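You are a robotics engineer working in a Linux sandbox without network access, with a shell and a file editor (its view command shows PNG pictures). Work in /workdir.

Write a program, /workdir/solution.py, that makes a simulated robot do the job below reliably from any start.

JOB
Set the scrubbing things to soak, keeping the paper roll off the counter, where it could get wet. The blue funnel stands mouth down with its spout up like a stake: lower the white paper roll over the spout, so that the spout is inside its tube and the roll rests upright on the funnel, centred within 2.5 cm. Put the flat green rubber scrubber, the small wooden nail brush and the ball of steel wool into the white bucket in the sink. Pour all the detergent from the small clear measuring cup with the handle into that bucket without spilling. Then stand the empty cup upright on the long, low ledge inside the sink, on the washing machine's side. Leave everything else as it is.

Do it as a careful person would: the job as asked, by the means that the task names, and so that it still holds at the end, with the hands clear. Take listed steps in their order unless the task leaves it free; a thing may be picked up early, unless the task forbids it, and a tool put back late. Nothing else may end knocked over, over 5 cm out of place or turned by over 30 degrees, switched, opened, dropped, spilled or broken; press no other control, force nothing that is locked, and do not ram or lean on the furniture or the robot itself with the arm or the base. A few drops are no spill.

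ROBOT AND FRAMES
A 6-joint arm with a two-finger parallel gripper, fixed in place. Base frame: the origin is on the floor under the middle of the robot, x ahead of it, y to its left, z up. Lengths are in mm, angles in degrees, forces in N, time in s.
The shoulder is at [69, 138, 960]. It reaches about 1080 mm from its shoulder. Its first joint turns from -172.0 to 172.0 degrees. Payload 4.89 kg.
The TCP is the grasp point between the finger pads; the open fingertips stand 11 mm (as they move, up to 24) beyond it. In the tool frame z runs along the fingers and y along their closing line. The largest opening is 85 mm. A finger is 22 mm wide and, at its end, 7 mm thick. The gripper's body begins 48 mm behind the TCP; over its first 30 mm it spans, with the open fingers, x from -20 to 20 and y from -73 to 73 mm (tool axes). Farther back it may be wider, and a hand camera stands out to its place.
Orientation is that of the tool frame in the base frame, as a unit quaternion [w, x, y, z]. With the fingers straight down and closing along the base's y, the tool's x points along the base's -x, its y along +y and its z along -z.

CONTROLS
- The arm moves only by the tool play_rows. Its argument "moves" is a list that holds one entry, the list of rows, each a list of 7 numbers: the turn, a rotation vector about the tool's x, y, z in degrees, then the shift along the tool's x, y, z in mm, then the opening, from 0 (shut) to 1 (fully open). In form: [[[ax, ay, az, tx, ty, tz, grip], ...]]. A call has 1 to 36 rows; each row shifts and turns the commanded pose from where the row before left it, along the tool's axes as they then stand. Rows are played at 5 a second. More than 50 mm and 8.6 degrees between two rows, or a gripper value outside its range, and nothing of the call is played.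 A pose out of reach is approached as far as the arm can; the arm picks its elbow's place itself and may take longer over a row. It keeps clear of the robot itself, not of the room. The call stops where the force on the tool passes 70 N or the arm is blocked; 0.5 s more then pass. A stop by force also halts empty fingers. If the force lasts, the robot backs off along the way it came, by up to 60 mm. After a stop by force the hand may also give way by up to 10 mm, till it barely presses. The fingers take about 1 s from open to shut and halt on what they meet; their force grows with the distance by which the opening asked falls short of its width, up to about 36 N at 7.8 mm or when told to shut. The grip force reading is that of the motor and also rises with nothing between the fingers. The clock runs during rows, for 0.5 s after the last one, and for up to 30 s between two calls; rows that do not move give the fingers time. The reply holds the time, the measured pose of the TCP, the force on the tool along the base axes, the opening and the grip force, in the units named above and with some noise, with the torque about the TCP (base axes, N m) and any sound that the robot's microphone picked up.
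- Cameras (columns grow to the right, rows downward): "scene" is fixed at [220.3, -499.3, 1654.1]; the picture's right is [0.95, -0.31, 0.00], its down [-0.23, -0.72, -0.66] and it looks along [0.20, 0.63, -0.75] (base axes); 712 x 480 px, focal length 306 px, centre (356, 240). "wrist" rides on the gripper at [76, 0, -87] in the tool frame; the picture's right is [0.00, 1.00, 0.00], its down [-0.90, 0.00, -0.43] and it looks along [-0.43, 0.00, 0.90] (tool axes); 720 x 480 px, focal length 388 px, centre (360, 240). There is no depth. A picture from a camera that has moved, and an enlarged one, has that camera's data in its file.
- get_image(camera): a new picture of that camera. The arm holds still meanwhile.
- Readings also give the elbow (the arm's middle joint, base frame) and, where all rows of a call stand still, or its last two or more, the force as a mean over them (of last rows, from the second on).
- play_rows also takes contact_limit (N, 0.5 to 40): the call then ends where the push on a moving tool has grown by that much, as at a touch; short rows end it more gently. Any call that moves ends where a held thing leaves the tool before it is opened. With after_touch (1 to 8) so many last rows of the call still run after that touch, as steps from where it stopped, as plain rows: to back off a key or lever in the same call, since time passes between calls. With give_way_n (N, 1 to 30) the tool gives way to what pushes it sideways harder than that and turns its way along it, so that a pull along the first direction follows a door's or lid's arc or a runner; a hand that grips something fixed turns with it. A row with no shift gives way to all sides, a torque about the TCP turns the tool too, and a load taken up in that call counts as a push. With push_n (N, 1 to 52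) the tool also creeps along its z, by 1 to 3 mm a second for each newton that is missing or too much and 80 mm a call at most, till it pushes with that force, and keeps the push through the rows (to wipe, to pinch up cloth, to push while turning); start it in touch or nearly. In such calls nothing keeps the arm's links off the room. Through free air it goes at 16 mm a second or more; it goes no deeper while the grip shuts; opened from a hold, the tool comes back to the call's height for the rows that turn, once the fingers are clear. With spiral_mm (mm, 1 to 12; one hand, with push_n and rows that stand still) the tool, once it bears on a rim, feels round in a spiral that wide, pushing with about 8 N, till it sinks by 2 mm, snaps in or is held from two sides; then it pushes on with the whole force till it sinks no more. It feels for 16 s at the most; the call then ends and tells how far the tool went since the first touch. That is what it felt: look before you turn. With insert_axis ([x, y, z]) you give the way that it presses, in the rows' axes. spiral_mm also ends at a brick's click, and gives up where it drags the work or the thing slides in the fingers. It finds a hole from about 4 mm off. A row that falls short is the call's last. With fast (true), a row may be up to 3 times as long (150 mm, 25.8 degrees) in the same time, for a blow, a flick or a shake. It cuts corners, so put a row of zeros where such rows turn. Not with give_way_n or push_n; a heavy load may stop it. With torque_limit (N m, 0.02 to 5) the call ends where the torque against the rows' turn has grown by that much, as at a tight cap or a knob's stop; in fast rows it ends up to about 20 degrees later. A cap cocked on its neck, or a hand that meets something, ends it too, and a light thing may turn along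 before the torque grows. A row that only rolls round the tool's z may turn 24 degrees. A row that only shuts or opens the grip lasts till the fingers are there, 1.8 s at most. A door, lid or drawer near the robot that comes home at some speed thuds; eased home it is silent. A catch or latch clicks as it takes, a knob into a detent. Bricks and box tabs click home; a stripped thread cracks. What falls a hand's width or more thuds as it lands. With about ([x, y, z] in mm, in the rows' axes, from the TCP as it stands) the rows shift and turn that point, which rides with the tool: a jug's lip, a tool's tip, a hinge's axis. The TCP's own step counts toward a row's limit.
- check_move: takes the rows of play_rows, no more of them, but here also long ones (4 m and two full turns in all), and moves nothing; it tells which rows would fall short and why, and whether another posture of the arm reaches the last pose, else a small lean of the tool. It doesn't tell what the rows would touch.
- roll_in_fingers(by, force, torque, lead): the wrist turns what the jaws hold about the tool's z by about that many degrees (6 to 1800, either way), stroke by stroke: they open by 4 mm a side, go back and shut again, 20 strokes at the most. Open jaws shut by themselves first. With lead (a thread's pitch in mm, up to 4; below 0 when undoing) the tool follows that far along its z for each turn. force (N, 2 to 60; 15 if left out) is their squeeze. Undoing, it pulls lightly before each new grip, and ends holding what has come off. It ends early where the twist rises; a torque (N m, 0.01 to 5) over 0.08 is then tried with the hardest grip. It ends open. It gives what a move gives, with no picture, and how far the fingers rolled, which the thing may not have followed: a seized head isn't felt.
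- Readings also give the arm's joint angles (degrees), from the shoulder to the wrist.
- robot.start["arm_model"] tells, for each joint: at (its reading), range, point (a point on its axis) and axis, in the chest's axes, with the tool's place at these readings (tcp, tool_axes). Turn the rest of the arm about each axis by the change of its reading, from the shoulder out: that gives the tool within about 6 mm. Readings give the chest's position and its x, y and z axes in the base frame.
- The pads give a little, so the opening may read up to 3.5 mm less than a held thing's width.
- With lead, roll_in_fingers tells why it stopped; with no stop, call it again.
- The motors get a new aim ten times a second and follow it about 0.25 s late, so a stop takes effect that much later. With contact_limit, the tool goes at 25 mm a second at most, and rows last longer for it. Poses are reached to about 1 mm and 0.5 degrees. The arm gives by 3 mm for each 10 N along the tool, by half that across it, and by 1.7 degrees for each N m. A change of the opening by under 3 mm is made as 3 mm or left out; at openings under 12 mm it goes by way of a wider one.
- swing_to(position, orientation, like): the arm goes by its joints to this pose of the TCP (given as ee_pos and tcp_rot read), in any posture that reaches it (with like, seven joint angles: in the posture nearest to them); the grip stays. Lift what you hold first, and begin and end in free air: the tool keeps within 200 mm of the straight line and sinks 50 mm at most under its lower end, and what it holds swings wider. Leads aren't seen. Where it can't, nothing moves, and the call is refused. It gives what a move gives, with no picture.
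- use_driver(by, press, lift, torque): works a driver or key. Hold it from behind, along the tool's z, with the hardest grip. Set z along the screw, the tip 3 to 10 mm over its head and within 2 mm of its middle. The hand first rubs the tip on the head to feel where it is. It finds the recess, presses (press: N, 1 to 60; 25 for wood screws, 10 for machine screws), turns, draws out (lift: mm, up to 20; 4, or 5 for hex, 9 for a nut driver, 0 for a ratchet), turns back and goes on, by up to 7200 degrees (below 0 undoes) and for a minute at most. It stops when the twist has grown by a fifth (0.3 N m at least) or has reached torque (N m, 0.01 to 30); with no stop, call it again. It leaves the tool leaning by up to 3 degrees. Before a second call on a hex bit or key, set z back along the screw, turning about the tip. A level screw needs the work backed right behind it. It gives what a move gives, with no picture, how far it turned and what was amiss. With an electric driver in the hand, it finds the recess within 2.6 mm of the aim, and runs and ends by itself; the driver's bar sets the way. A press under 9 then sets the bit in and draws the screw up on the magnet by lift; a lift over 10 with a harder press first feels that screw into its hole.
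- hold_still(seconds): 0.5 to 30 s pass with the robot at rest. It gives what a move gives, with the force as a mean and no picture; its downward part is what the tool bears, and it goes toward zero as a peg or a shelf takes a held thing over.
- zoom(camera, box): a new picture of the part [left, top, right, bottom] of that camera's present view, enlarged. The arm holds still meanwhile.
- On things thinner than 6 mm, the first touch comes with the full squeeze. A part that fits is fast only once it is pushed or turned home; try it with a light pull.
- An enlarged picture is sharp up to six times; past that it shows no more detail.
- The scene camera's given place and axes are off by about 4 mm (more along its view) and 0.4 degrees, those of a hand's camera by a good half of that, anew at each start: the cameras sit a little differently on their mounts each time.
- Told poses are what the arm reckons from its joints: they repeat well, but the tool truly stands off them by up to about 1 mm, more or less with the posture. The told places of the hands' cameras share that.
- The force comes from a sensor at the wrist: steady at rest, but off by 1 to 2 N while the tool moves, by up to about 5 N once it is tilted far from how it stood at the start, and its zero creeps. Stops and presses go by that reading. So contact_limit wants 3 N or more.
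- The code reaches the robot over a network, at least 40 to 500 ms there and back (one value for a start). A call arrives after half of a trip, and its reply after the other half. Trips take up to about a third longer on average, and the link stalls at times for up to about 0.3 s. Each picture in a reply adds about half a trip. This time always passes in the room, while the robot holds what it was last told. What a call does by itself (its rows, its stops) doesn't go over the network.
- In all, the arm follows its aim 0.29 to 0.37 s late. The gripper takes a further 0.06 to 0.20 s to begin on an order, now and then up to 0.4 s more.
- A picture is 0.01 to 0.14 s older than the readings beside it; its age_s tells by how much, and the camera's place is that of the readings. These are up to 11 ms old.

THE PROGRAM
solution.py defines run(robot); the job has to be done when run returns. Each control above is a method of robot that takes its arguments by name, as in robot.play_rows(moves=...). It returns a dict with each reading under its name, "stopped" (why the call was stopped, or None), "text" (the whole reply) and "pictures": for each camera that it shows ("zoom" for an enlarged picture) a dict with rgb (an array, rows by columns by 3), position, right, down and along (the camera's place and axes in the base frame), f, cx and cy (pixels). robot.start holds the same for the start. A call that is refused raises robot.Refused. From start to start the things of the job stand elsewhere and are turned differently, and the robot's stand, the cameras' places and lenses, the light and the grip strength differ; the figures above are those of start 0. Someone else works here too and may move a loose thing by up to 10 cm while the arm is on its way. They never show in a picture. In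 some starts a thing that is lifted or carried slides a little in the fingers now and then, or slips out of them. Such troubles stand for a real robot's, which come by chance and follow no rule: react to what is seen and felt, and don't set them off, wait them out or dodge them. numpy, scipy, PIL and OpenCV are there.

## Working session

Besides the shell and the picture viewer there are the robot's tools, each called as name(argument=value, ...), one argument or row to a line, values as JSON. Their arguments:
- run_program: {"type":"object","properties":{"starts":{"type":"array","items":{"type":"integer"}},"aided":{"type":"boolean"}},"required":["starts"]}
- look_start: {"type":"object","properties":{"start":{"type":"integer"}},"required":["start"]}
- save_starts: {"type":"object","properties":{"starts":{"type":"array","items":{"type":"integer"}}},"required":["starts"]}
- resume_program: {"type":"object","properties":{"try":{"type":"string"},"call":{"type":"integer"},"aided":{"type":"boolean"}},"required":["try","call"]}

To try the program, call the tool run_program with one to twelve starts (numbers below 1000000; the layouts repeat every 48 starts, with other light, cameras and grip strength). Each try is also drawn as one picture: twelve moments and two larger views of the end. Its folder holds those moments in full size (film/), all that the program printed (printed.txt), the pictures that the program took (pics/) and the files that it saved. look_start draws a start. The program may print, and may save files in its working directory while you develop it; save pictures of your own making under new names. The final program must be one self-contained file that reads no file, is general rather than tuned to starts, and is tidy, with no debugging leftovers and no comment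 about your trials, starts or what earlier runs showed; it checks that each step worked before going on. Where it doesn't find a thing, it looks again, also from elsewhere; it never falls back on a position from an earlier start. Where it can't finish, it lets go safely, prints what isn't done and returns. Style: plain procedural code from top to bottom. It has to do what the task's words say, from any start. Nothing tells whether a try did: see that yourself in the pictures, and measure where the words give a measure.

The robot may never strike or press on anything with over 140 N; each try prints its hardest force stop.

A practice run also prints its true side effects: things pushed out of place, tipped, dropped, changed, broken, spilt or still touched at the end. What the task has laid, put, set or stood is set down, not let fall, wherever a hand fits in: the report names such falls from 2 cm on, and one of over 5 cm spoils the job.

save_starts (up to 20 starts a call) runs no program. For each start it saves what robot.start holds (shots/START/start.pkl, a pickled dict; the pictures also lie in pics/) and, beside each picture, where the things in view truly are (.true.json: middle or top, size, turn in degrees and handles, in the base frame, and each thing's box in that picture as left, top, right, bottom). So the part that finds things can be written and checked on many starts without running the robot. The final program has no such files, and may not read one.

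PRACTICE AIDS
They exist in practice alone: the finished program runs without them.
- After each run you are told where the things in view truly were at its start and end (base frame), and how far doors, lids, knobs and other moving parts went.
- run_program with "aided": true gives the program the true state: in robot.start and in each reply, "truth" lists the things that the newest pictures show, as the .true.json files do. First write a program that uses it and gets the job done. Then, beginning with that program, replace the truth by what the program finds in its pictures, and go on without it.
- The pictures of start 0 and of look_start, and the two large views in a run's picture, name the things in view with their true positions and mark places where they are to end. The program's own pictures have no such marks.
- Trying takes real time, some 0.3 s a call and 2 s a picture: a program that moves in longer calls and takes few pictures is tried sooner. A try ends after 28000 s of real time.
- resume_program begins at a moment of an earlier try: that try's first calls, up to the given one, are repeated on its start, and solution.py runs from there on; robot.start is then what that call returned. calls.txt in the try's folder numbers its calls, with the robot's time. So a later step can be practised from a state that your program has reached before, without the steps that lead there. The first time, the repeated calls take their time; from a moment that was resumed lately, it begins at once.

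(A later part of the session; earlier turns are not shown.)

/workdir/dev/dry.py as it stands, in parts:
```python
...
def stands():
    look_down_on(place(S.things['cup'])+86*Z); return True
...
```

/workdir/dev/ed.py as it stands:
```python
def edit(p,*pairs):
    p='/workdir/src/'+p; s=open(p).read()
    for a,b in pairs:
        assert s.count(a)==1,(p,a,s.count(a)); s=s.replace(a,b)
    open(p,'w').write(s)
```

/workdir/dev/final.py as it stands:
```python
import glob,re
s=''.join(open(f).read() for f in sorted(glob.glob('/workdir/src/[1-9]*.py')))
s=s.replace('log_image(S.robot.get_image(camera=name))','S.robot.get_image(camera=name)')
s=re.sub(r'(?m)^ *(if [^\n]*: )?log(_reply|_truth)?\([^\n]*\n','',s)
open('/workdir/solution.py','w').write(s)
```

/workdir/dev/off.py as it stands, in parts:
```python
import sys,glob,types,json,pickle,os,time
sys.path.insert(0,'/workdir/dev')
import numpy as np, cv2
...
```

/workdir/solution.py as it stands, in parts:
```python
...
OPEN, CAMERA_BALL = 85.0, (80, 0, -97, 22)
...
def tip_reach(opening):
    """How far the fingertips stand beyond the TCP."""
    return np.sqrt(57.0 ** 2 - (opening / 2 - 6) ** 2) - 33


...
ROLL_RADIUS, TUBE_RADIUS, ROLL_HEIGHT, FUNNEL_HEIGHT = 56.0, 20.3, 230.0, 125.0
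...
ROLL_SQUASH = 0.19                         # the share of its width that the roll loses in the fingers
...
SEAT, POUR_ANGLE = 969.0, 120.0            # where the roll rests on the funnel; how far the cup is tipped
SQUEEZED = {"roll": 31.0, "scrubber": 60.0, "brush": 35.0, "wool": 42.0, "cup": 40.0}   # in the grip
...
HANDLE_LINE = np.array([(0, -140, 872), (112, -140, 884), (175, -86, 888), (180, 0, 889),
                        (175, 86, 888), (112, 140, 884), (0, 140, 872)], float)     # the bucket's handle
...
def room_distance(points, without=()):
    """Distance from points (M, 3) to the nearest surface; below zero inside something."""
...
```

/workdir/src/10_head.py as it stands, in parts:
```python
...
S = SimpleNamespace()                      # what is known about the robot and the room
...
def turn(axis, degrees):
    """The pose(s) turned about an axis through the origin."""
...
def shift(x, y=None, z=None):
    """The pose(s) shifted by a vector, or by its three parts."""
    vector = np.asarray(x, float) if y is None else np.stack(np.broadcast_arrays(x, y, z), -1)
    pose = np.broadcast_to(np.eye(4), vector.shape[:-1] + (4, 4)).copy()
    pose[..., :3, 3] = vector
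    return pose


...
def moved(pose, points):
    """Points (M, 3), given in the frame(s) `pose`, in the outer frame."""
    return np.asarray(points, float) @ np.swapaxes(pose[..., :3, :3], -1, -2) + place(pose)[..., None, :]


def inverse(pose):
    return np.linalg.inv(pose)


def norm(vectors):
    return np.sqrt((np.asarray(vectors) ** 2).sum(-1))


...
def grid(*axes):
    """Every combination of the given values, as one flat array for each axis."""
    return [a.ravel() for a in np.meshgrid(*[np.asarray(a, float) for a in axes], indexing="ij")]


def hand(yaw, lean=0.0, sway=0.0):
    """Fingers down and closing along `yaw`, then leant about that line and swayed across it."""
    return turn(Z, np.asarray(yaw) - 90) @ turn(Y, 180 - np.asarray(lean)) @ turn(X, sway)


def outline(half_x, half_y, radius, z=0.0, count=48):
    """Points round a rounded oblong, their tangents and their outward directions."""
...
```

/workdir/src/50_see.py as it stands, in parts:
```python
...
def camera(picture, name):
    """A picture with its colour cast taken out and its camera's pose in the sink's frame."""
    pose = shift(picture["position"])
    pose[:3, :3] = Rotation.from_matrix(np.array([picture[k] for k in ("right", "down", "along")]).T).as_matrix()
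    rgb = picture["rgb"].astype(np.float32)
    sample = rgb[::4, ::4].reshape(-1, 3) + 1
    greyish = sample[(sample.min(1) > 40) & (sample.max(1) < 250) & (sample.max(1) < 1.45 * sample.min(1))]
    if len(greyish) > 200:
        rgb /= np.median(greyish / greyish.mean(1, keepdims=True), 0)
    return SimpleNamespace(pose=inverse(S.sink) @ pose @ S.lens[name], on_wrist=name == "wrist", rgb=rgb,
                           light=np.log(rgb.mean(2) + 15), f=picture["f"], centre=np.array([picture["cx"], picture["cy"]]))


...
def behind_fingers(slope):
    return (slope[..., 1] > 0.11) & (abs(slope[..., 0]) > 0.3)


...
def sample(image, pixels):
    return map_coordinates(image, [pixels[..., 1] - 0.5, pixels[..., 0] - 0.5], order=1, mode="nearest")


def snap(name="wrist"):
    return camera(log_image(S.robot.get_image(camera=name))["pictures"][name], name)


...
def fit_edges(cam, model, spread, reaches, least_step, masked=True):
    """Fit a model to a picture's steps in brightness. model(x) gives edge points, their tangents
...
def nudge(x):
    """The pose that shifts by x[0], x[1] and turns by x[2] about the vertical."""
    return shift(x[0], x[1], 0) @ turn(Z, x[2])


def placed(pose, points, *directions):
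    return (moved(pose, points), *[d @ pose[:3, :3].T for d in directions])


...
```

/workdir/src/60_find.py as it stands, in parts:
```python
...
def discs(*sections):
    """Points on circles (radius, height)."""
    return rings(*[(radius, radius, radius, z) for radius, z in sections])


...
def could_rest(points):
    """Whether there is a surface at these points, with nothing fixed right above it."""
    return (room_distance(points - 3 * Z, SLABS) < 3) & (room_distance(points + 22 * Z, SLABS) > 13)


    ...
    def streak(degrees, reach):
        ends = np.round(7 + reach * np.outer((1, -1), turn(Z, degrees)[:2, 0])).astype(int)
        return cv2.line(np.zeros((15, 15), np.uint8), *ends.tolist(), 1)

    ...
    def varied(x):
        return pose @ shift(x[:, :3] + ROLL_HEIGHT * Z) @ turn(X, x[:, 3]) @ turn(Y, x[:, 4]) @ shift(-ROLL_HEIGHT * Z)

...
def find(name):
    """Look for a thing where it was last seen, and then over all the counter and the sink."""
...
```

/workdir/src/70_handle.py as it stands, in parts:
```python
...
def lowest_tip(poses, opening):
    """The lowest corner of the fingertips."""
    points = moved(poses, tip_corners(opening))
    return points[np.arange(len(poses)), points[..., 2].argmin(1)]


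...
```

```bash
cd /workdir && sed -n 1000,1270p solution.py
```

```text
            find(name)
# ---------------------------------------------------------------- taking and setting down

HEMMED_IN = 9.0                            # the cost of a grasp from which the brush is drawn out first
HAND_MARKS = [(0, 0, 0), CAMERA_BALL[:3]]  # two points by which poses of the hand are compared


def body_balls(name):
    """Small balls on the surface of a thing, in its own frame."""
    balls = [np.c_[outline(half_x - 2, half_y - 2, radius - 2, z, 12)[0], np.full(12, 2.0)]
             for half_x, half_y, radius, bottom, top in SLABS[name]
             for z in np.linspace(bottom + 2, top - 2, int((top - bottom) / 50) + 2)]
    return np.vstack(balls)


def load_for(name, grip):
    """The balls of a thing in the frame of a tool that holds it at `grip`."""
    balls = body_balls(name)
    return np.c_[moved(inverse(grip), balls[:, :3]), balls[:, 3]]


def rate(ways, opening, load=None, without=(), bias=0.0, least=0.0, enough=40):
    """The cost of each way; infinite where it is blocked, or where enough better ones are known."""
    bias, cost = bias + np.zeros(len(ways)), np.full(len(ways), np.inf)
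    for pose in S.failed:                                    # what went wrong once is not tried first again
        bias += 4 * np.maximum(1 - norm(moved(ways[:, -1], HAND_MARKS) - moved(pose, HAND_MARKS)).max(1) / 80, 0)
    usable = np.flatnonzero(unbroken(ways, LEEWAY))
    gap, crowded = crowding(ways[usable, -1], opening, load, without)
    usable = usable[gap >= least][np.argsort((crowded + bias[usable])[gap >= least])]
    for first in range(0, len(usable), 60):
        part = usable[first:first + 60]
        gap, crowded = crowding(ways[part], opening, load, without)
        cost[part] = np.where(gap.min(1) >= least, crowded.max(1) + bias[part], np.inf)
        if np.isfinite(cost).sum() >= enough:
            break
    return cost


def cheapest(cost, count):
    return [i for i in np.argsort(cost)[:count] if np.isfinite(cost[i])]


def go_to_best(ways, cost, pace=BRISK):
    """Travel to the beginning of the best way that can be got to, and return its index."""
    detour = norm(moved(ways[:, 0] - S.pose, HAND_MARKS)).max(1)
    for i in cheapest(cost + np.minimum(detour / 100, 0.7), 12):
        with suppress(NoWay):
            travel(ways[i], pace)
            S.chosen.append(ways[i, -1])
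            return i
    raise NoWay("no clear way")


def tip_corners(opening):
    return np.stack(grid((-11, 11), np.outer((-1, 1), (opening / 2, opening / 2 + 7)).ravel(), [tip_reach(opening)]), 1)


def lowest_tip(poses, opening):
    """The lowest corner of the fingertips."""
    points = moved(poses, tip_corners(opening))
    return points[np.arange(len(poses)), points[..., 2].argmin(1)]


def roll_grips():
    """Pinches of the roll's wall with one finger in the tube, in the roll's frame."""
    lean, side = grid((0, 12, 24, 35, 45, 55, -12, -24, -35, -45), (1, -1))
    turns, slant, depth = hand(90, lean), np.radians(abs(lean)) + 1e-6, 28 - 0.27 * abs(lean)
    behind, ahead = depth * np.tan(slant), np.minimum(22 * np.cos(slant), depth / np.tan(slant))
    inner = np.sqrt(TUBE_RADIUS ** 2 - (behind + ahead) ** 2 / 4)
    corner = lowest_tip(turns, 39.0)
    middle = corner[:, 0] + np.sign(corner[:, 0] - moved(turns, [[0, 0, tip_reach(39.0)]])[:, 0, 0]) * (behind - ahead) / 2
    grips = shift(-middle, side * (ROLL_RADIUS + inner) / 2, ROLL_HEIGHT - depth - corner[:, 2]) @ turns
    return SimpleNamespace(grips=grips, opening=ROLL_RADIUS + inner - 11, bias=(lean / 22) ** 2 + 4 * (lean < 0),
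                           spins=np.arange(0, 360, 15), widths=(22, 46))


def flat_grips(name):
    """Grips across a low thing with the fingertips just above what it lies on."""
    half_x, half_y = SLABS[name][0][:2]
    ends = (0, -0.4 * half_x, 0.4 * half_x) if name == "brush" else (0,)
    lean, sway, along, across, play = grid(np.arange(-48, 49, 12), (0, -15, 15, -28, 28) if name == "brush" else (0,), ends,
                                           (0, -4, 4, -8, 8), (12, 24))
    opening, turns = np.minimum(2 * half_y + play, OPEN), hand(90, lean, sway)
    pads = moved(turns, [[0, 0, tip_reach(2 * half_y) - 10]])[:, 0]
    low = np.minimum(lowest_tip(turns, SQUEEZED[name])[:, 2], lowest_tip(turns, min(2 * half_y + 24, OPEN))[:, 2])
    grips = shift(along - pads[:, 0], across - pads[:, 1], 2.5 - low) @ turns
    bias = (lean / 30) ** 2 + (sway / 12) ** 2 + abs(along) / 12 + abs(across) / 6
    return SimpleNamespace(grips=grips, opening=opening, bias=bias, spins=np.arange(0, 360, 15 if name == "wool" else 180),
                           widths=(0.6 * SQUEEZED[name], 2 * half_y + 10))


def cup_width(closing):
    """The width of the cup's mouth along directions in its own frame."""
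    return 2 * CUP_MOUTH[1] + 2 * (CUP_MOUTH[0] - CUP_MOUTH[1]) * abs(closing[..., 0])


def cup_grips():
    """Grips across the upper part of the cup, best on its flat sides, with the camera above."""
    lean, depth, yaw = grid(np.arange(0, 71, 10), (20, 34), np.arange(0, 360, 15))
    turns = hand(yaw, -lean)
    pads = moved(turns, [[0, 0, 8]])[:, 0]
    grips = shift(-pads + np.c_[0 * depth, 0 * depth, CUP_HEIGHT - depth]) @ turns
    askew = abs(turns[:, 0, 1])                              # from low down and askew the wall hides the detergent
    bias = ((lean - 40) / 30) ** 2 + 0.5 * (depth < 30) + 3 * askew + (askew > 0.3) * (4 + np.maximum(lean - 50, 0) / 3)
    return SimpleNamespace(grips=grips, opening=np.minimum(cup_width(turns[:, :3, 1]) + 17, OPEN), bias=bias,
                           spins=np.zeros(1), widths=(30, 78))


def plan_grasp(name, choice, later=None):
    """Ways onto a thing, their costs, and the grip and opening of each. `later` gives the cost
    of what is to be done with a grip."""
    poses = (S.things[name] @ turn(Z, choice.spins) @ choice.grips[:, None]).reshape(-1, 4, 4)
    index = np.repeat(np.arange(len(choice.grips)), len(choice.spins))
    ways, cost = ways_in(poses, -poses[:, :3, 2], 70), np.full(len(poses), np.inf)
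    bias = (choice.bias.reshape(len(choice.grips), -1) + 0 * choice.spins).ravel()
    for opening in np.unique(choice.opening.round()):
        part = choice.opening.round()[index] == opening
        cost[part] = rate(ways[part], opening, None, ("roll",) * (name == "roll"), bias[part], -0.5, 100)
    if later is not None:
        first, total = cost.reshape(len(choice.grips), -1).min(1), np.full(len(choice.grips), np.inf)
        for i in cheapest(first, 40):
            if first[i] < np.min(first + total) - 1:
                total[i] = later(choice.grips[i])
        cost += total[index]
    return ways, cost, choice.grips[index], choice.opening[index]


def draw_out(name):
    """Press the shut fingertips on a thing that is too hemmed in to grip, and draw it into the open.
    They press behind its middle and draw it partly lengthwise, or it would roll over."""
    pose, (half_x, half_y, radius, _, top) = S.things[name], SLABS[name][0]
    moves = 60 * (pose @ turn(Z, [40, -40, 140, -140]))[:, :3, 0]
    rim = moved(pose, outline(half_x, half_y, radius)[0])
    swept = [np.vstack([rim + move / 2, rim + move]) for move in moves]
    move = moves[np.argmax([room_distance(points + top * Z, (name,)).clip(0, top) @ could_rest(points) for points in swept])]
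    yaw, lean, sway, behind = grid(np.arange(0, 360, 15), np.arange(-30, 31, 15), (0, 24, -24, 34, -34), (11, 7, 3))
    turns = hand(yaw, lean, sway)
    spots = moved(pose, np.c_[0 * behind, -np.sign(move @ pose[:3, 1]) * behind, 0 * behind + top + 4])
    ways = shift([70 * Z, 35 * Z, 0 * Z, move, move + 70 * Z]) @ (shift(spots - lowest_tip(turns, 0.0)) @ turns)[:, None]
    bias = (lean / 30) ** 2 + (sway / 30) ** 2 + (11 - behind) / 2
    way = ways[go_to_best(ways, rate(ways, 0.0, None, (name,), bias, 2, 400))]
    set_opening(0)
    glide(shift(15 * Z) @ way[2])
    if feel(shift(-15 * Z) @ way[2], step=2.0):
        play(between(S.pose, shift(move) @ S.pose, np.arange(1, 21) / 20), push_n=5)
    glide(shift(70 * Z) @ S.pose)


def reach_for(name, choice, later=None):
    """Bring the hand before a thing until a look from there shows it in place, and put the
    open fingers round it. Returns the grip."""
    for slack in range(6):
        ways, cost, grips, openings = plan_grasp(name, choice, later)
        if name == "brush" and cost.min() > HEMMED_IN:
            draw_out(name)
            find(name)
            continue
        i = go_to_best(ways, cost)
        aimed, cam = S.things[name], snap()
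        others_moved = notice_changes(cam, name)
        if not notice(cam, name):
            find(name)
            continue
        change = S.things[name] @ inverse(aimed)
        way = change @ ways[i]
        in_place = norm(place(way[-1] - ways[i, -1])) < 5 + slack / 2 and abs(heading(change[:3, 0])) < 7 + slack
        if in_place and not others_moved and unbroken(way, LEEWAY / 2):
            break
    else:
        raise Trouble("the hand cannot be set on the %s" % name)
    set_opening(openings[i])
    glide(way[1], GENTLE)
    if feel(way[-1]) and norm(place(S.pose) - place(way[-1])) > 5:
        raise Trouble("the fingers met something on their way to the %s" % name)
    return grips[i]


def grasp(name, choice, later=None):
    """Shut the fingers on a thing. Returns the grip."""
    grip = reach_for(name, choice, later)
    if name != "roll" and has_moved(name, "wrist", 14):
        raise Trouble("the %s has been moved" % name)
    if not choice.widths[0] < set_opening(0) < choice.widths[1]:
        raise Trouble("the %s is not between the fingers" % name)
    return grip


def take(name, choice, later=None):
    """Grip a thing and lift it."""
    grip = grasp(name, choice, later)
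    if name in SCRUBBING:                                    # the shutting fingers have centred it
        grip = shift(0, -moved(grip, [[0, 0, tip_reach(SQUEEZED[name]) - 10]])[0, 1], 0) @ grip
    S.held, S.grip, S.load, S.taken_at = name, grip, load_for(name, grip), S.pose
    del S.things[name]
    back_off(100 if name == "roll" else 60, GENTLE)


def let_go():
    """Open the fingers just clear of the held thing, and note where it is."""
    name, S.held, S.load = S.held, None, None
    S.things[name] = S.pose @ inverse(S.grip)
    if name == "roll":                                       # the fingers steady it while it springs back
        set_opening(ROLL_WALL)
    set_opening(2 * SLABS[name][0][1] + 9 if name == "wool" else S.width + (10 if name == "roll" else 13))


def set_down(way):
    """Go down a way, and on as far as the arm has room, until the held thing touches.
    Returns the height of its lowest point."""
    direction = (place(way[-1]) - place(way[0])) / norm(place(way[-1]) - place(way[0]))
    beyond = shift(np.arange(0, 31, 2)[:, None] * direction) @ way[-1]
    centres, radii, _ = robot_balls(beyond, S.width, None)
    gaps = room_distance(centres.reshape(-1, 3)).reshape(len(beyond), -1) - radii
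    roomy = np.cumprod(gaps[1:, radii > 40].min(1) > 3)
    glide(shift(-50 * direction) @ way[-1])
    if not feel(beyond[roomy.sum()], step=2.0) and roomy.all():
        raise Trouble("the %s found nothing to rest on" % S.held)
    return moved(S.pose, S.load[:, :3])[:, 2].min()


def put_back():
    """Set the held thing down where it was taken from."""
    way = ways_in(S.taken_at[None], Z, 100 if S.held == "roll" else 60)[0]
    travel(way, CAREFUL)
    set_down(way)
    let_go()
    glide(S.pose @ shift(0, 0, -70), GENTLE)


def roll_has_slid():
    """See how the roll hangs in the fingers. True if that differs from what was known."""
    expected = S.pose @ inverse(S.grip)
    pose, share = trace_roll(snap(), expected @ shift(-5 * Z), (10, 7, 14, 15, 10), True)
    if share < TRACED_HELD or norm(place(inverse(expected) @ pose) / [12, 12, 7]) < 1:
        return False
    if share < TRACED:                                       # a faint outline is only half believed
        pose = between(expected, pose, [0.5])[0]
    S.grip = inverse(pose) @ S.pose
    S.load = load_for("roll", S.grip)
    return True


def go_over(name, plan, pace):
    """Carry the held thing to the beginning of its best way onto or into another, and return that way."""
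    for _ in range(6):
        ways, cost = plan()
        way = ways[go_to_best(ways, cost, pace)]
        if has_moved(name):
            if S.held in SCRUBBING:
                find(name)
        elif not (S.held == "roll" and roll_has_slid()):
            return way
    raise Trouble("the %s cannot be brought over the %s" % (S.held, name))


# ---------------------------------------------------------------- the steps of the job

UPRIGHT = 3.5                              # how far the roll may lean
AWKWARD = 5.0                              # the cost of pouring from which the cup is turned first


def swung(grip, sideways):
    """The grip on a roll that has swung about its top, its foot moving along the closing line."""
    return shift(ROLL_HEIGHT * Z) @ turn(X, -np.degrees(sideways / ROLL_HEIGHT)) @ shift(-ROLL_HEIGHT * Z) @ grip


def funnel_ways(grip, clearance=25):
    """Ways that lower the roll over the spout, and their costs. They aim with the foot of the
    squashed tube, and put its top where it springs back to upright."""
    aim = swung(grip, -ROLL_SQUASH * inverse(grip)[1, 3] * grip[1, 1])
    poses = shift(*place(S.things["funnel"])[:2], SEAT) @ turn(Z, np.arange(0, 360, 10)) @ aim
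```

```bash
cd /workdir && sed -n 1270,1552p solution.py
```

```text
    poses = shift(*place(S.things["funnel"])[:2], SEAT) @ turn(Z, np.arange(0, 360, 10)) @ aim
    ways = ways_in(poses, Z, COUNTER + FUNNEL_HEIGHT + clearance - SEAT)
    return ways, rate(ways, 60.0, None, ("funnel", "roll"), least=2)


def funnel_cost(grip):
    """What it costs to put the roll on the funnel with this grip; less with reach to spare."""
    return min(funnel_ways(grip, 45)[1].min(), 4 + funnel_ways(grip)[1].min())


def lower_roll(way):
    """Lower the roll over the spout and press it home; where it meets the tip, try a little aside."""
    closing = way[0, :3, 1] * [1, 1, 0]
    offsets = np.stack(grid((0, 15, -15, 30, -30), (0, 11, -11, 22, -22)), 1)
    for across, along in offsets[np.argsort(norm(offsets))[:15]]:
        above, *_, seat = aside = shift(along * closing + across * np.cross(Z, closing)) @ way
        if crowding(aside[:1], 60.0, S.load, ("funnel",))[0][0] < 0 and (across or along):
            continue
        glide(above, GENTLE)
        if not feel(shift(40 * Z) @ seat, step=3.0):
            if feel(shift(-25 * Z) @ seat, limit=10.0, step=2.0):
                return
            glide(above, GENTLE)
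            break
        glide(above, GENTLE)
    raise Trouble("the roll did not go down onto the funnel")


def check_roll():
    """Draw the fingers out of the roll and see how it stands."""
    glide(S.pose @ shift(0, 0, -70), GENTLE)
    open_wide()
    if not notice(snap(), "roll"):
        find("roll")
    if not roll_is_seated():
        raise Trouble("the roll is not on the funnel")


def straighten_roll():
    """Take the roll's wall loosely between the fingers and guide its top to over its foot."""
    choice = roll_grips()
    ends = shift(place(S.things["roll"])) @ turn(Z, choice.spins) @ choice.grips[:, None]
    choice.bias = choice.bias[:, None] + 20 * ~unbroken(ends[:, :, None] @ shift(0, 0, [0, -70]), LEEWAY)
    reach_for("roll", choice)
    set_opening(ROLL_WALL)
    leaning, S.things["roll"] = S.things["roll"], shift(place(S.things["roll"]))
    glide(S.things["roll"] @ inverse(leaning) @ S.pose, SLOW)
    set_opening(ROLL_WALL + 10)


def stand_roll():
    if not roll_is_seated():
        find("funnel")
    find("roll")
    if not roll_is_seated():
        take("roll", roll_grips(), funnel_cost)
        roll_has_slid()
        lower_roll(go_over("funnel", lambda: funnel_ways(S.grip), CAREFUL))
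        let_go()
        S.things["roll"] = shift(*moved(S.things["roll"], [ROLL_HEIGHT * Z])[0, :2], SEAT)
        check_roll()
    for _ in range(3):
        if tilt(S.things["roll"]) > UPRIGHT:
            straighten_roll()
            check_roll()
    S.things["berth"] = S.things["roll"]
    S.placed |= {"roll", "funnel"}
    if tilt(S.things["roll"]) > 2 * UPRIGHT:
        raise Hopeless("the roll leans on the funnel")


def pile(points, margin):
    """How high the things in the bucket may lie under each group of points (N, M, 3)."""
    height = np.zeros(len(points))
    for name in S.placed & set(SCRUBBING):
        half_x, half_y, radius, _, top = SLABS[name][0]
        u, v, _ = np.moveaxis(moved(inverse(S.things[name]), points), -1, 0)
        height += top * (rounded(u, v, half_x, half_y, radius).min(1) < margin)
    return height


def ways_to_floor(u, v, yaw, lean, sway):
    """Ways that bring the held thing to places on the bucket's floor, and their costs."""
    turns = hand(yaw, lean, sway)
    load, tips = moved(turns, S.load[:, :3]), lowest_tip(turns, S.width)
    spots = moved(S.things["bucket"], np.c_[u, v, 0 * u])
    poses = shift(spots - load.mean(1) * [1, 1, 0]) @ turns
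    under = moved(poses, np.vstack([S.load[:, :3], tip_corners(S.width)]))
    height = pile(under, -8) - np.minimum(load[..., 2].min(1) - 2, tips[:, 2])
    directions = Z - poses[:, :3, 2]
    ways = ways_in(shift(0, 0, BUCKET_FLOOR + 4 + height) @ poses, directions / norm(directions)[:, None], 350, 12)
    settling = height + load.mean(1)[:, 2] - SLABS[S.held][0][4] / 2
    bias = (settling / 15) ** 2 + (pile(under, 8) / 14) ** 2 / 2 - (S.held != "wool") * norm(np.c_[u, v]) / 100
    return ways, rate(ways, 2 * SLABS[S.held][0][1] + 10, S.load, SCRUBBING, bias, least=2)


def bucket_ways():
    """The same for a coarse choice of places and leans, and then a fine one about the best."""
    coarse = np.array(grid((-70, -35, 0, 35, 70), (-35, 0, 35), np.arange(0, 360, 30), np.arange(-24, 25, 12), (-14, 0, 14)))
    best = coarse[:, cheapest(ways_to_floor(*coarse)[1], 10)]
    fine = np.array(grid((-15, 0, 15), (-12, 0, 12), (-12, 0, 12), (-5, 0, 5), (-5, 0, 5)))
    return ways_to_floor(*np.hstack([coarse[:, :1]] + [fine + column[:, None] for column in best.T]))


def in_bucket(pose):
    x, y, z = place(inverse(S.things["bucket"]) @ pose)
    return z < BUCKET_RIM - 100 and rounded(x, y, 140, 103, 50) < 0


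def soak(name):
    find(name)
    if not in_bucket(S.things[name]):
        take(name, flat_grips(name))
        way = go_over("bucket", bucket_ways, BRISK)
        try:
            if set_down(way) > BUCKET_FLOOR + pile(moved(S.pose[None], S.load[:, :3]), 20)[0] + 26:
                raise Trouble("the hand met something above the bucket's floor")
            let_go()
        finally:
            glide(way[0])
        cam = look_into_bucket()
        notice(cam, "bucket")
        pose, score = spot(cam, name, shift(*place(S.things[name])[:2], BUCKET_FLOOR), 60)
        if score < 0.25 or not in_bucket(pose):
            raise Trouble("the %s cannot be seen in the bucket" % name)
        keep(name, pose)
    S.placed.add(name)


def pouring_ways(grip):
    """Ways that tip the cup about the closing line over the bucket, and their costs."""
    yaw, side, height, v = grid(np.arange(0, 360, 15), (1, -1), (910, 950, 990, 1030, 1070), (-25, 0, 25))
    axis = grip[:3, 1]
    forward = np.cross(axis, Z)
    lips = side[:, None] * forward * cup_width(forward) / 2 + CUP_HEIGHT * Z
    spots = moved(S.things["bucket"], np.c_[0 * v, v, height])
    ways = (shift(spots) @ turn(Z, yaw))[:, None] @ turn(axis, side[:, None] * np.linspace(0, POUR_ANGLE, 7)) @ (shift(-lips) @ grip)[:, None]
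    away = (grip[:3, 2] @ forward) * side > -0.05              # the stream must not run toward the hand
    bias = (height - 910) / 60 + abs(v) / 50
    return ways[away], rate(ways[away], cup_width(axis), load_for("cup", grip), ("cup",), bias[away], 5, 15)


def ledge_ways(grip):
    """Ways that lower the cup upright onto the ledge, and their costs."""
    x, y, yaw = grid((0, -40, 40), (2, 8, 14), np.arange(0, 360, 15))
    ways = ways_in(shift(x, y, LEDGE + 4) @ turn(Z, yaw) @ grip, Z, 130, 6)
    overhang = np.maximum(y + np.hypot(*(CUP_FOOT * np.c_[np.sin(np.radians(yaw)), np.cos(np.radians(yaw))]).T) - 33, 0)
    opening = min(cup_width(grip[:3, 1]) + 13, OPEN)
    return ways, rate(ways, opening, load_for("cup", grip), ("cup",), overhang / 3 + abs(x) / 60 + y / 14, 2, 15)


def pouring_cost(grip):
    return pouring_ways(grip)[1].min() + ledge_ways(grip)[1].min()


def cup_askew():
    """By how much the cup has to turn for its narrow end to point at the sink."""
    return (170 - heading(S.things["cup"][:3, 0])) % 180 - 90


def turning_ways(grip):
    """Ways that turn the standing cup all or part of that, and their costs."""
    share, x, y = grid((1, 0.75, 0.5), (0, -30), (0, -15, -30, 15))
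    done = np.linspace(0, 1, 6)
    ways = (shift(np.c_[x, y, 0 * x][:, None] * done[:, None]) @ S.things["cup"]
            @ turn(Z, np.outer(share, done) * cup_askew()) @ grip)
    bias = (1 - share) * abs(cup_askew()) / 6 + np.hypot(x, y) / 30
    return ways, rate(shift(6 * Z) @ ways, cup_width(grip[:3, 1]), load_for("cup", grip), ("cup",), bias, -1)


def turn_cup():
    """Turn the cup where it stands, so that the hand can then take it by its flat sides."""
    grip = grasp("cup", cup_grips(), lambda grip: turning_ways(grip)[1].min())
    ways, cost = turning_ways(grip)
    follow([through(ways[i]) for i in cheapest(cost, 1)], GENTLE)
    S.things["cup"] = S.pose @ inverse(grip)
    set_opening(S.width + 13)
    back_off(70, GENTLE)
    find("cup")


def pour():
    find("cup")
    for _ in range(2):
        if abs(cup_askew()) > 20 and plan_grasp("cup", cup_grips(), pouring_cost)[1].min() > AWKWARD:
            with suppress(NoWay):
                turn_cup()
    take("cup", cup_grips(), pouring_cost)
    path = through(go_over("bucket", lambda: pouring_ways(S.grip), CAREFUL))
    for seconds in (6, 15):
        try:
            follow([path], SLOW)
            pause(seconds)
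        finally:
            reached = norm((path - S.pose)[:, :3, 2]).argmin()
            follow([path[max(reached, 1)::-1]], GENTLE)
        score = spot(snap(), "cup", S.pose @ inverse(S.grip), 8)[1]
        if score < 0.4:
            S.poured = True
            return
    raise Trouble("there is still detergent in the cup")


def cup_stands():
    """Whether a look from above shows the cup's mouth over its bottom where it was set down."""
    pose = shift(*place(S.things["cup"])[:2], LEDGE) @ turn(Z, heading(S.things["cup"][:3, 0]))
    points, tangents, outward = outline(36, 21.8, 20, CUP_HEIGHT)
    edges = [np.vstack(pair) for pair in zip((points, tangents, -outward), outline(29, 17, 15, 3))]
    cam = look_down_on(place(pose) + CUP_HEIGHT * Z)
    shares = [fit_edges(cam, lambda x: placed(pose @ shift(along * X) @ nudge(x), *edges), np.full(3, 8.0), (9, 5, 4), 0.03)[1]
              for along in (0, -12, 12)]
    return max(shares) > 0.42


def stand_cup():
    if not (S.held == "cup" and S.poured):
        raise Hopeless("the emptied cup is not in the hand")
    ways, cost = ledge_ways(S.grip)
    way = ways[go_to_best(ways, cost, CAREFUL)]
    if set_down(way) > LEDGE + 32:
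        raise Trouble("the cup met something above the ledge")
    let_go()
    back_off(130, GENTLE)
    if not cup_stands():
        raise Hopeless("the cup cannot be seen upright on the ledge")


def get_clear():
    """After trouble: loosen the fingers if they hold nothing, and back away."""
    if not S.held:
        set_opening(max(S.opening, S.width + 12))
    back_off(30 if S.held else 60, GENTLE)


def attempt(step, *arguments):
    """Do a step, starting it afresh after trouble. True if it worked."""
    S.failed, S.chosen = [], []
    for _ in range(4):
        try:
            if S.held and not S.poured:
                put_back()
            step(*arguments)
            return True
        except (Trouble, S.robot.Refused) as trouble:
            print("trouble:", trouble)
            S.failed += S.chosen[-1:]
            if isinstance(trouble, Hopeless):
                break
        with suppress(Trouble, S.robot.Refused):
            get_clear()
    return False


def withdraw():
    """Set down what is still held, where it was taken from or else straight below, and move clear."""
    with suppress(Trouble, S.robot.Refused):
        if S.held:
            put_back()
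    with suppress(Trouble, S.robot.Refused):
        if S.held and feel(shift(0, 0, BUCKET_FLOOR - S.pose[2, 3]) @ S.pose):
            let_go()
            back_off(70, GENTLE)
        travel([shift(-60, 280, 1250) @ hand(90)])


def run(robot):
    with suppress(Trouble, robot.Refused):
        if get_bearings(robot):
            attempt(survey)
    if "bucket" not in S.things:
        print("not done: any of the job, for the sink with the bucket cannot be seen")
        return
    if not attempt(stand_roll):
        print("not done: standing the roll upright on the funnel")
    left_over = [name for name in SCRUBBING if not attempt(soak, name)]
    for name in left_over:                                   # one of the others may have been in the way
        if not attempt(soak, name):
            print("not done: putting the %s into the bucket" % name)
    if not attempt(pour):
        print("not done: pouring the detergent into the bucket")
    if not attempt(stand_cup):
        print("not done: standing the empty cup on the ledge")
    withdraw()
```

```bash
cd /workdir && awk 'length>120 {print FILENAME": "FNR": "length}' src/[1-9]*.py | wc -l && awk 'length>120 {print FILENAME":"FNR": "$0}' src/[1-9]*.py; for f in src/[1-9]*.py; do echo "== $f"; head -c 100 $f | head -3 | cat -A | cut -c1-80; tail -3 $f | cat -A | cut -c1-80; done
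```

```text
23
src/10_head.py:91:     dense = radius * np.c_[np.cos(a), np.sin(a)] + np.sign(np.c_[np.cos(a), np.sin(a)]) * [half_x - radius, half_y - radius]
src/40_move.py:141:     corners += [(p + a * (hub - p), q + b * (hub - q)) for hub in HUBS for a, b in product((0, 0.4, 1), repeat=2) if a or b]
src/40_move.py:158:             tighter.append((cost.max() + 0.01 * len(way), [path for path in paths if norm((path[-1] - path[0]).ravel()) > 0.01]))
src/50_see.py:16:                            light=np.log(rgb.mean(2) + 15), f=picture["f"], centre=np.array([picture["cx"], picture["cy"]]))
src/50_see.py:161:         field = field + slope / (norm(slope)[..., None] + 0.03) * cv2.erode(seen.astype(np.uint8), np.ones((5, 5)))[..., None]
src/50_see.py:190:     missed = 1 - ((abs(slope) < [0.85, 0.56]).all(-1) & ~behind_fingers(abs(slope) * [1.1, 0] + slope * [0, 1] + [0, 0.02])).mean(-1)
src/60_find.py:15: HANDLE_KNOTS = [point + discs((radius, -4), (radius, 4)) for point, radius in zip(HANDLE_LINE, (7, 13, 15, 16, 15, 13, 7))]
src/60_find.py:119:     parts = [outline(r, r, r, z, count)[:2] for r, z, count in ((paper, ROLL_HEIGHT, 72), (tube, ROLL_HEIGHT, 36), (paper, 0, 48))]
src/60_find.py:120:     parts += [(foot + np.linspace(10, ROLL_HEIGHT - 3, 36)[:, None] * Z, np.tile(Z, (36, 1))) for foot in feet if half > 25]
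src/60_find.py:136:         across, along = (cv2.filter2D(gradient @ axis, -1, kernel / kernel.sum()) for axis in turn(Z, degrees)[:2, :2].T)
src/60_find.py:137:         step = (across - abs(along) - abs(cv2.blur(across, (21, 21))) / 2) * (across >= cv2.dilate(across, streak(degrees, 3)))
src/60_find.py:149:         return S.pose @ (np.eye(4) - np.diag([0, 1, 0, 0]) * held * (ROLL_SQUASH + x[:, 5, None, None])) @ inverse(S.pose) @ varied(x)
src/60_find.py:256:     if view == "wrist": log("last look", name, score, place(inverse(S.things[name]) @ pose), "lean", 180 - tilt(S.pose), "cam z", (S.pose @ S.mount)[2, 3] - pose[2, 3])
src/70_handle.py:70:     middle = corner[:, 0] + np.sign(corner[:, 0] - moved(turns, [[0, 0, tip_reach(39.0)]])[:, 0, 0]) * (behind - ahead) / 2
src/70_handle.py:80:     lean, sway, along, across, play = grid(np.arange(-48, 49, 12), (0, -15, 15, -28, 28) if name == "brush" else (0,), ends,
src/70_handle.py:87:     return SimpleNamespace(grips=grips, opening=opening, bias=bias, spins=np.arange(0, 360, 15 if name == "wool" else 180),
src/70_handle.py:134:     move = moves[np.argmax([room_distance(points + top * Z, (name,)).clip(0, top) @ could_rest(points) for points in swept])]
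src/70_handle.py:138:     ways = shift([70 * Z, 35 * Z, 0 * Z, move, move + 70 * Z]) @ (shift(spots - lowest_tip(turns, 0.0)) @ turns)[:, None]
src/70_handle.py:235:     log("held", share, moved(inverse(expected) @ pose, [0 * Z, ROLL_HEIGHT * Z]).ravel() - [0, 0, 0, 0, 0, 230], tilt(pose))
src/80_steps.py:118:     coarse = np.array(grid((-70, -35, 0, 35, 70), (-35, 0, 35), np.arange(0, 360, 30), np.arange(-24, 25, 12), (-14, 0, 14)))
src/80_steps.py:157:     ways = (shift(spots) @ turn(Z, yaw))[:, None] @ turn(axis, side[:, None] * np.linspace(0, POUR_ANGLE, 7)) @ (shift(-lips) @ grip)[:, None]
src/80_steps.py:196:     log("turned", cup_askew(), heading(S.things["cup"][:3, 0]), heading((S.pose @ inverse(grip))[:3, 0]), grip[0, 1], 180 - tilt(grip), cost.min())
src/80_steps.py:233:     shares = [fit_edges(cam, lambda x: placed(pose @ shift(along * X) @ nudge(x), *edges), np.full(3, 8.0), (9, 5, 4), 0.03)[1]
== src/10_head.py
"""Set the scrubbing things to soak, with the paper roll stood on the funnel.$
$
Lengths are in mm, an
    return np.c_[x, y, 0 * x + z], np.c_[-np.sin(a), np.cos(a), 0 * a], np.c_[np
$
$
== src/20_arm.py
# ---------------------------------------------------------------- the arm$
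$
UPPER_ARM, FOREARM, SIDE
    return centres, np.concatenate([b[:, 3] for _, b, _ in parts]), np.concatena
$
$
== src/30_room.py
# ---------------------------------------------------------------- the room and 
$
COUNTER,
    return gap.reshape(poses.shape[:-2]), cost.reshape(poses.shape[:-2])$
$
$
== src/40_move.py
# ---------------------------------------------------------------- moving$
$
BRISK, CAREFUL, GENTLE, S
        set_opening(OPEN)$
$
$
== src/50_see.py
# ---------------------------------------------------------------- seeing$
$
SINK_SCORE = 0.5         
        glide(shift(40 * Z) @ S.pose @ turn(Z, 50))$
        cams = [snap("scene"), snap("wrist")]$
    return False$
== src/60_find.py
# ---------------------------------------------------------------- finding the t
$
def rings(*se
    for name in ("bucket", "roll", "funnel", "cup", *SCRUBBING):$
        if name not in S.things:$
            find(name)$
== src/70_handle.py
# ---------------------------------------------------------------- taking and se
$
HEMMED_I
    raise Trouble("the %s cannot be brought over the %s" % (S.held, name))$
$
$
== src/80_steps.py
# ---------------------------------------------------------------- the steps of 
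$
UPRIGHT = 3
    if not attempt(stand_cup):$
        print("not done: standing the empty cup on the ledge")$
    withdraw()$
```

```bash
cd /workdir && cp solution.py keep/solution_before_tidy.py && cp -r src keep/src_before_tidy && cat > tmp/tidy.py <<'EOF'
import sys
sys.path.insert(0, '/workdir/dev')
from ed import edit
edit('10_head.py',
 ("""    dense = radius * np.c_[np.cos(a), np.sin(a)] + np.sign(np.c_[np.cos(a), np.sin(a)]) * [half_x - radius, half_y - radius]
""", """    circle = np.c_[np.cos(a), np.sin(a)]
    dense = radius * circle + np.sign(circle) * [half_x - radius, half_y - radius]
"""))
edit('40_move.py',
 ("""    corners += [(p + a * (hub - p), q + b * (hub - q)) for hub in HUBS for a, b in product((0, 0.4, 1), repeat=2) if a or b]
""", """    corners += [(p + a * (hub - p), q + b * (hub - q))
                for hub in HUBS for a, b in product((0, 0.4, 1), repeat=2) if a or b]
"""),
 ("""            tighter.append((cost.max() + 0.01 * len(way), [path for path in paths if norm((path[-1] - path[0]).ravel()) > 0.01]))
""", """            paths = [path for path in paths if norm((path[-1] - path[0]).ravel()) > 0.01]
            tighter.append((cost.max() + 0.01 * len(way), paths))
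"""))
edit('50_see.py',
 ("""    sample = rgb[::4, ::4].reshape(-1, 3) + 1
    greyish = sample[(sample.min(1) > 40) & (sample.max(1) < 250) & (sample.max(1) < 1.45 * sample.min(1))]
""", """    colours = rgb[::4, ::4].reshape(-1, 3) + 1
    greyish = colours[(colours.min(1) > 40) & (colours.max(1) < 250) & (colours.max(1) < 1.45 * colours.min(1))]
"""),
 ("""                           light=np.log(rgb.mean(2) + 15), f=picture["f"], centre=np.array([picture["cx"], picture["cy"]]))
""", """                           light=np.log(rgb.mean(2) + 15), f=picture["f"],
                           centre=np.array([picture["cx"], picture["cy"]]))
"""),
 ("""        field = field + slope / (norm(slope)[..., None] + 0.03) * cv2.erode(seen.astype(np.uint8), np.ones((5, 5)))[..., None]
""", """        well_seen = cv2.erode(seen.astype(np.uint8), np.ones((5, 5)))
        field = field + slope / (norm(slope)[..., None] + 0.03) * well_seen[..., None]
"""),
 ("""    missed = 1 - ((abs(slope) < [0.85, 0.56]).all(-1) & ~behind_fingers(abs(slope) * [1.1, 0] + slope * [0, 1] + [0, 0.02])).mean(-1)
""", """    hidden = behind_fingers(slope * [1.1, 1] + [0, 0.02])
    missed = 1 - ((abs(slope) < [0.85, 0.56]).all(-1) & ~hidden).mean(-1)
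"""),
 ("""        cams = [snap("scene"), snap("wrist")]
    return False
""", """        cams = [snap("scene"), snap("wrist")]
    return False


"""))
edit('60_find.py',
 ("""HANDLE_KNOTS = [point + discs((radius, -4), (radius, 4)) for point, radius in zip(HANDLE_LINE, (7, 13, 15, 16, 15, 13, 7))]
""", """HANDLE_KNOTS = [point + discs((radius, -4), (radius, 4))
                for point, radius in zip(HANDLE_LINE, (7, 13, 15, 16, 15, 13, 7))]
"""),
 ("""    parts = [outline(r, r, r, z, count)[:2] for r, z, count in ((paper, ROLL_HEIGHT, 72), (tube, ROLL_HEIGHT, 36), (paper, 0, 48))]
    parts += [(foot + np.linspace(10, ROLL_HEIGHT - 3, 36)[:, None] * Z, np.tile(Z, (36, 1))) for foot in feet if half > 25]
""", """    circles = (paper, ROLL_HEIGHT, 72), (tube, ROLL_HEIGHT, 36), (paper, 0, 48)
    side = np.linspace(10, ROLL_HEIGHT - 3, 36)[:, None] * Z
    parts = [outline(r, r, r, z, count)[:2] for r, z, count in circles]
    parts += [(foot + side, np.tile(Z, (36, 1))) for foot in feet if half > 25]
"""),
 ("""        across, along = (cv2.filter2D(gradient @ axis, -1, kernel / kernel.sum()) for axis in turn(Z, degrees)[:2, :2].T)
        step = (across - abs(along) - abs(cv2.blur(across, (21, 21))) / 2) * (across >= cv2.dilate(across, streak(degrees, 3)))
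""", """        across, along = (cv2.filter2D(gradient @ axis, -1, kernel / kernel.sum())
                         for axis in turn(Z, degrees)[:2, :2].T)
        crest = across >= cv2.dilate(across, streak(degrees, 3))
        step = (across - abs(along) - abs(cv2.blur(across, (21, 21))) / 2) * crest
"""),
 ("""        return S.pose @ (np.eye(4) - np.diag([0, 1, 0, 0]) * held * (ROLL_SQUASH + x[:, 5, None, None])) @ inverse(S.pose) @ varied(x)
""", """        squash = np.eye(4) - np.diag([0, 1, 0, 0]) * held * (ROLL_SQUASH + x[:, 5, None, None])
        return S.pose @ squash @ inverse(S.pose) @ varied(x)
"""),
 ("""        if name not in S.things:
            find(name)
""", """        if name not in S.things:
            find(name)


"""))
edit('70_handle.py',
 ("""    middle = corner[:, 0] + np.sign(corner[:, 0] - moved(turns, [[0, 0, tip_reach(39.0)]])[:, 0, 0]) * (behind - ahead) / 2
""", """    tips = moved(turns, [[0, 0, tip_reach(39.0)]])[:, 0]
    middle = corner[:, 0] + np.sign(corner[:, 0] - tips[:, 0]) * (behind - ahead) / 2
"""),
 ("""    ends = (0, -0.4 * half_x, 0.4 * half_x) if name == "brush" else (0,)
    lean, sway, along, across, play = grid(np.arange(-48, 49, 12), (0, -15, 15, -28, 28) if name == "brush" else (0,), ends,
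                                           (0, -4, 4, -8, 8), (12, 24))
    opening, turns = np.minimum(2 * half_y + play, OPEN), hand(90, lean, sway)
""", """    sways, ends = ((0, -15, 15, -28, 28), (0, -0.4 * half_x, 0.4 * half_x)) if name == "brush" else ((0,), (0,))
    lean, sway, along, across, slack = grid(np.arange(-48, 49, 12), sways, ends, (0, -4, 4, -8, 8), (12, 24))
    opening, turns = np.minimum(2 * half_y + slack, OPEN), hand(90, lean, sway)
"""),
 ("""    return SimpleNamespace(grips=grips, opening=opening, bias=bias, spins=np.arange(0, 360, 15 if name == "wool" else 180),
                           widths=(0.6 * SQUEEZED[name], 2 * half_y + 10))
""", """    return SimpleNamespace(grips=grips, opening=opening, bias=bias, widths=(0.6 * SQUEEZED[name], 2 * half_y + 10),
                           spins=np.arange(0, 360, 15 if name == "wool" else 180))
"""),
 ("""    move = moves[np.argmax([room_distance(points + top * Z, (name,)).clip(0, top) @ could_rest(points) for points in swept])]
""", """    room = [room_distance(points + top * Z, (name,)).clip(0, top) @ could_rest(points) for points in swept]
    move = moves[np.argmax(room)]
"""),
 ("""    ways = shift([70 * Z, 35 * Z, 0 * Z, move, move + 70 * Z]) @ (shift(spots - lowest_tip(turns, 0.0)) @ turns)[:, None]
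""", """    poses = shift(spots - lowest_tip(turns, 0.0)) @ turns
    ways = shift([70 * Z, 35 * Z, 0 * Z, move, move + 70 * Z]) @ poses[:, None]
"""))
edit('80_steps.py',
 ("""    coarse = np.array(grid((-70, -35, 0, 35, 70), (-35, 0, 35), np.arange(0, 360, 30), np.arange(-24, 25, 12), (-14, 0, 14)))
""", """    coarse = np.array(grid(np.arange(-70, 71, 35), (-35, 0, 35), np.arange(0, 360, 30), np.arange(-24, 25, 12),
                           (-14, 0, 14)))
"""),
 ("""    ways = (shift(spots) @ turn(Z, yaw))[:, None] @ turn(axis, side[:, None] * np.linspace(0, POUR_ANGLE, 7)) @ (shift(-lips) @ grip)[:, None]
""", """    tipping = turn(axis, side[:, None] * np.linspace(0, POUR_ANGLE, 7))
    ways = (shift(spots) @ turn(Z, yaw))[:, None] @ tipping @ (shift(-lips) @ grip)[:, None]
"""),
 ("""    shares = [fit_edges(cam, lambda x: placed(pose @ shift(along * X) @ nudge(x), *edges), np.full(3, 8.0), (9, 5, 4), 0.03)[1]
              for along in (0, -12, 12)]
""", """    shares = [fit_edges(cam, lambda x: placed(guess @ nudge(x), *edges), np.full(3, 8.0), (9, 5, 4), 0.03)[1]
              for guess in pose @ shift([0, -12, 12], 0, 0)]
"""),
 ("""def stand_roll():
""", '''def stand_roll():
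    """Lower the roll over the funnel's spout and see that it rests there upright."""
'''),
 ("""def soak(name):
""", '''def soak(name):
    """Set a scrubbing thing down on the bucket's floor and see that it lies there."""
'''),
 ("""def pour():
""", '''def pour():
    """Take the cup, tip it over the bucket and see that it is empty."""
'''),
 ("""def stand_cup():
""", '''def stand_cup():
    """Set the empty cup down on the ledge and see that it stands."""
'''),
 ("""def run(robot):
""", '''def run(robot):
    """Do the job, and print whatever part of it could not be done."""
'''))
EOF
python3 tmp/tidy.py && python3 dev/final.py && python3 -c "
import solution" && awk 'length>120' solution.py; wc -l solution.py; diff keep/solution_before_tidy.py solution.py | grep -c '^[<>]'; grep -n "log" solution.py | grep -v np.log
```

```text
1577 solution.py
79
```

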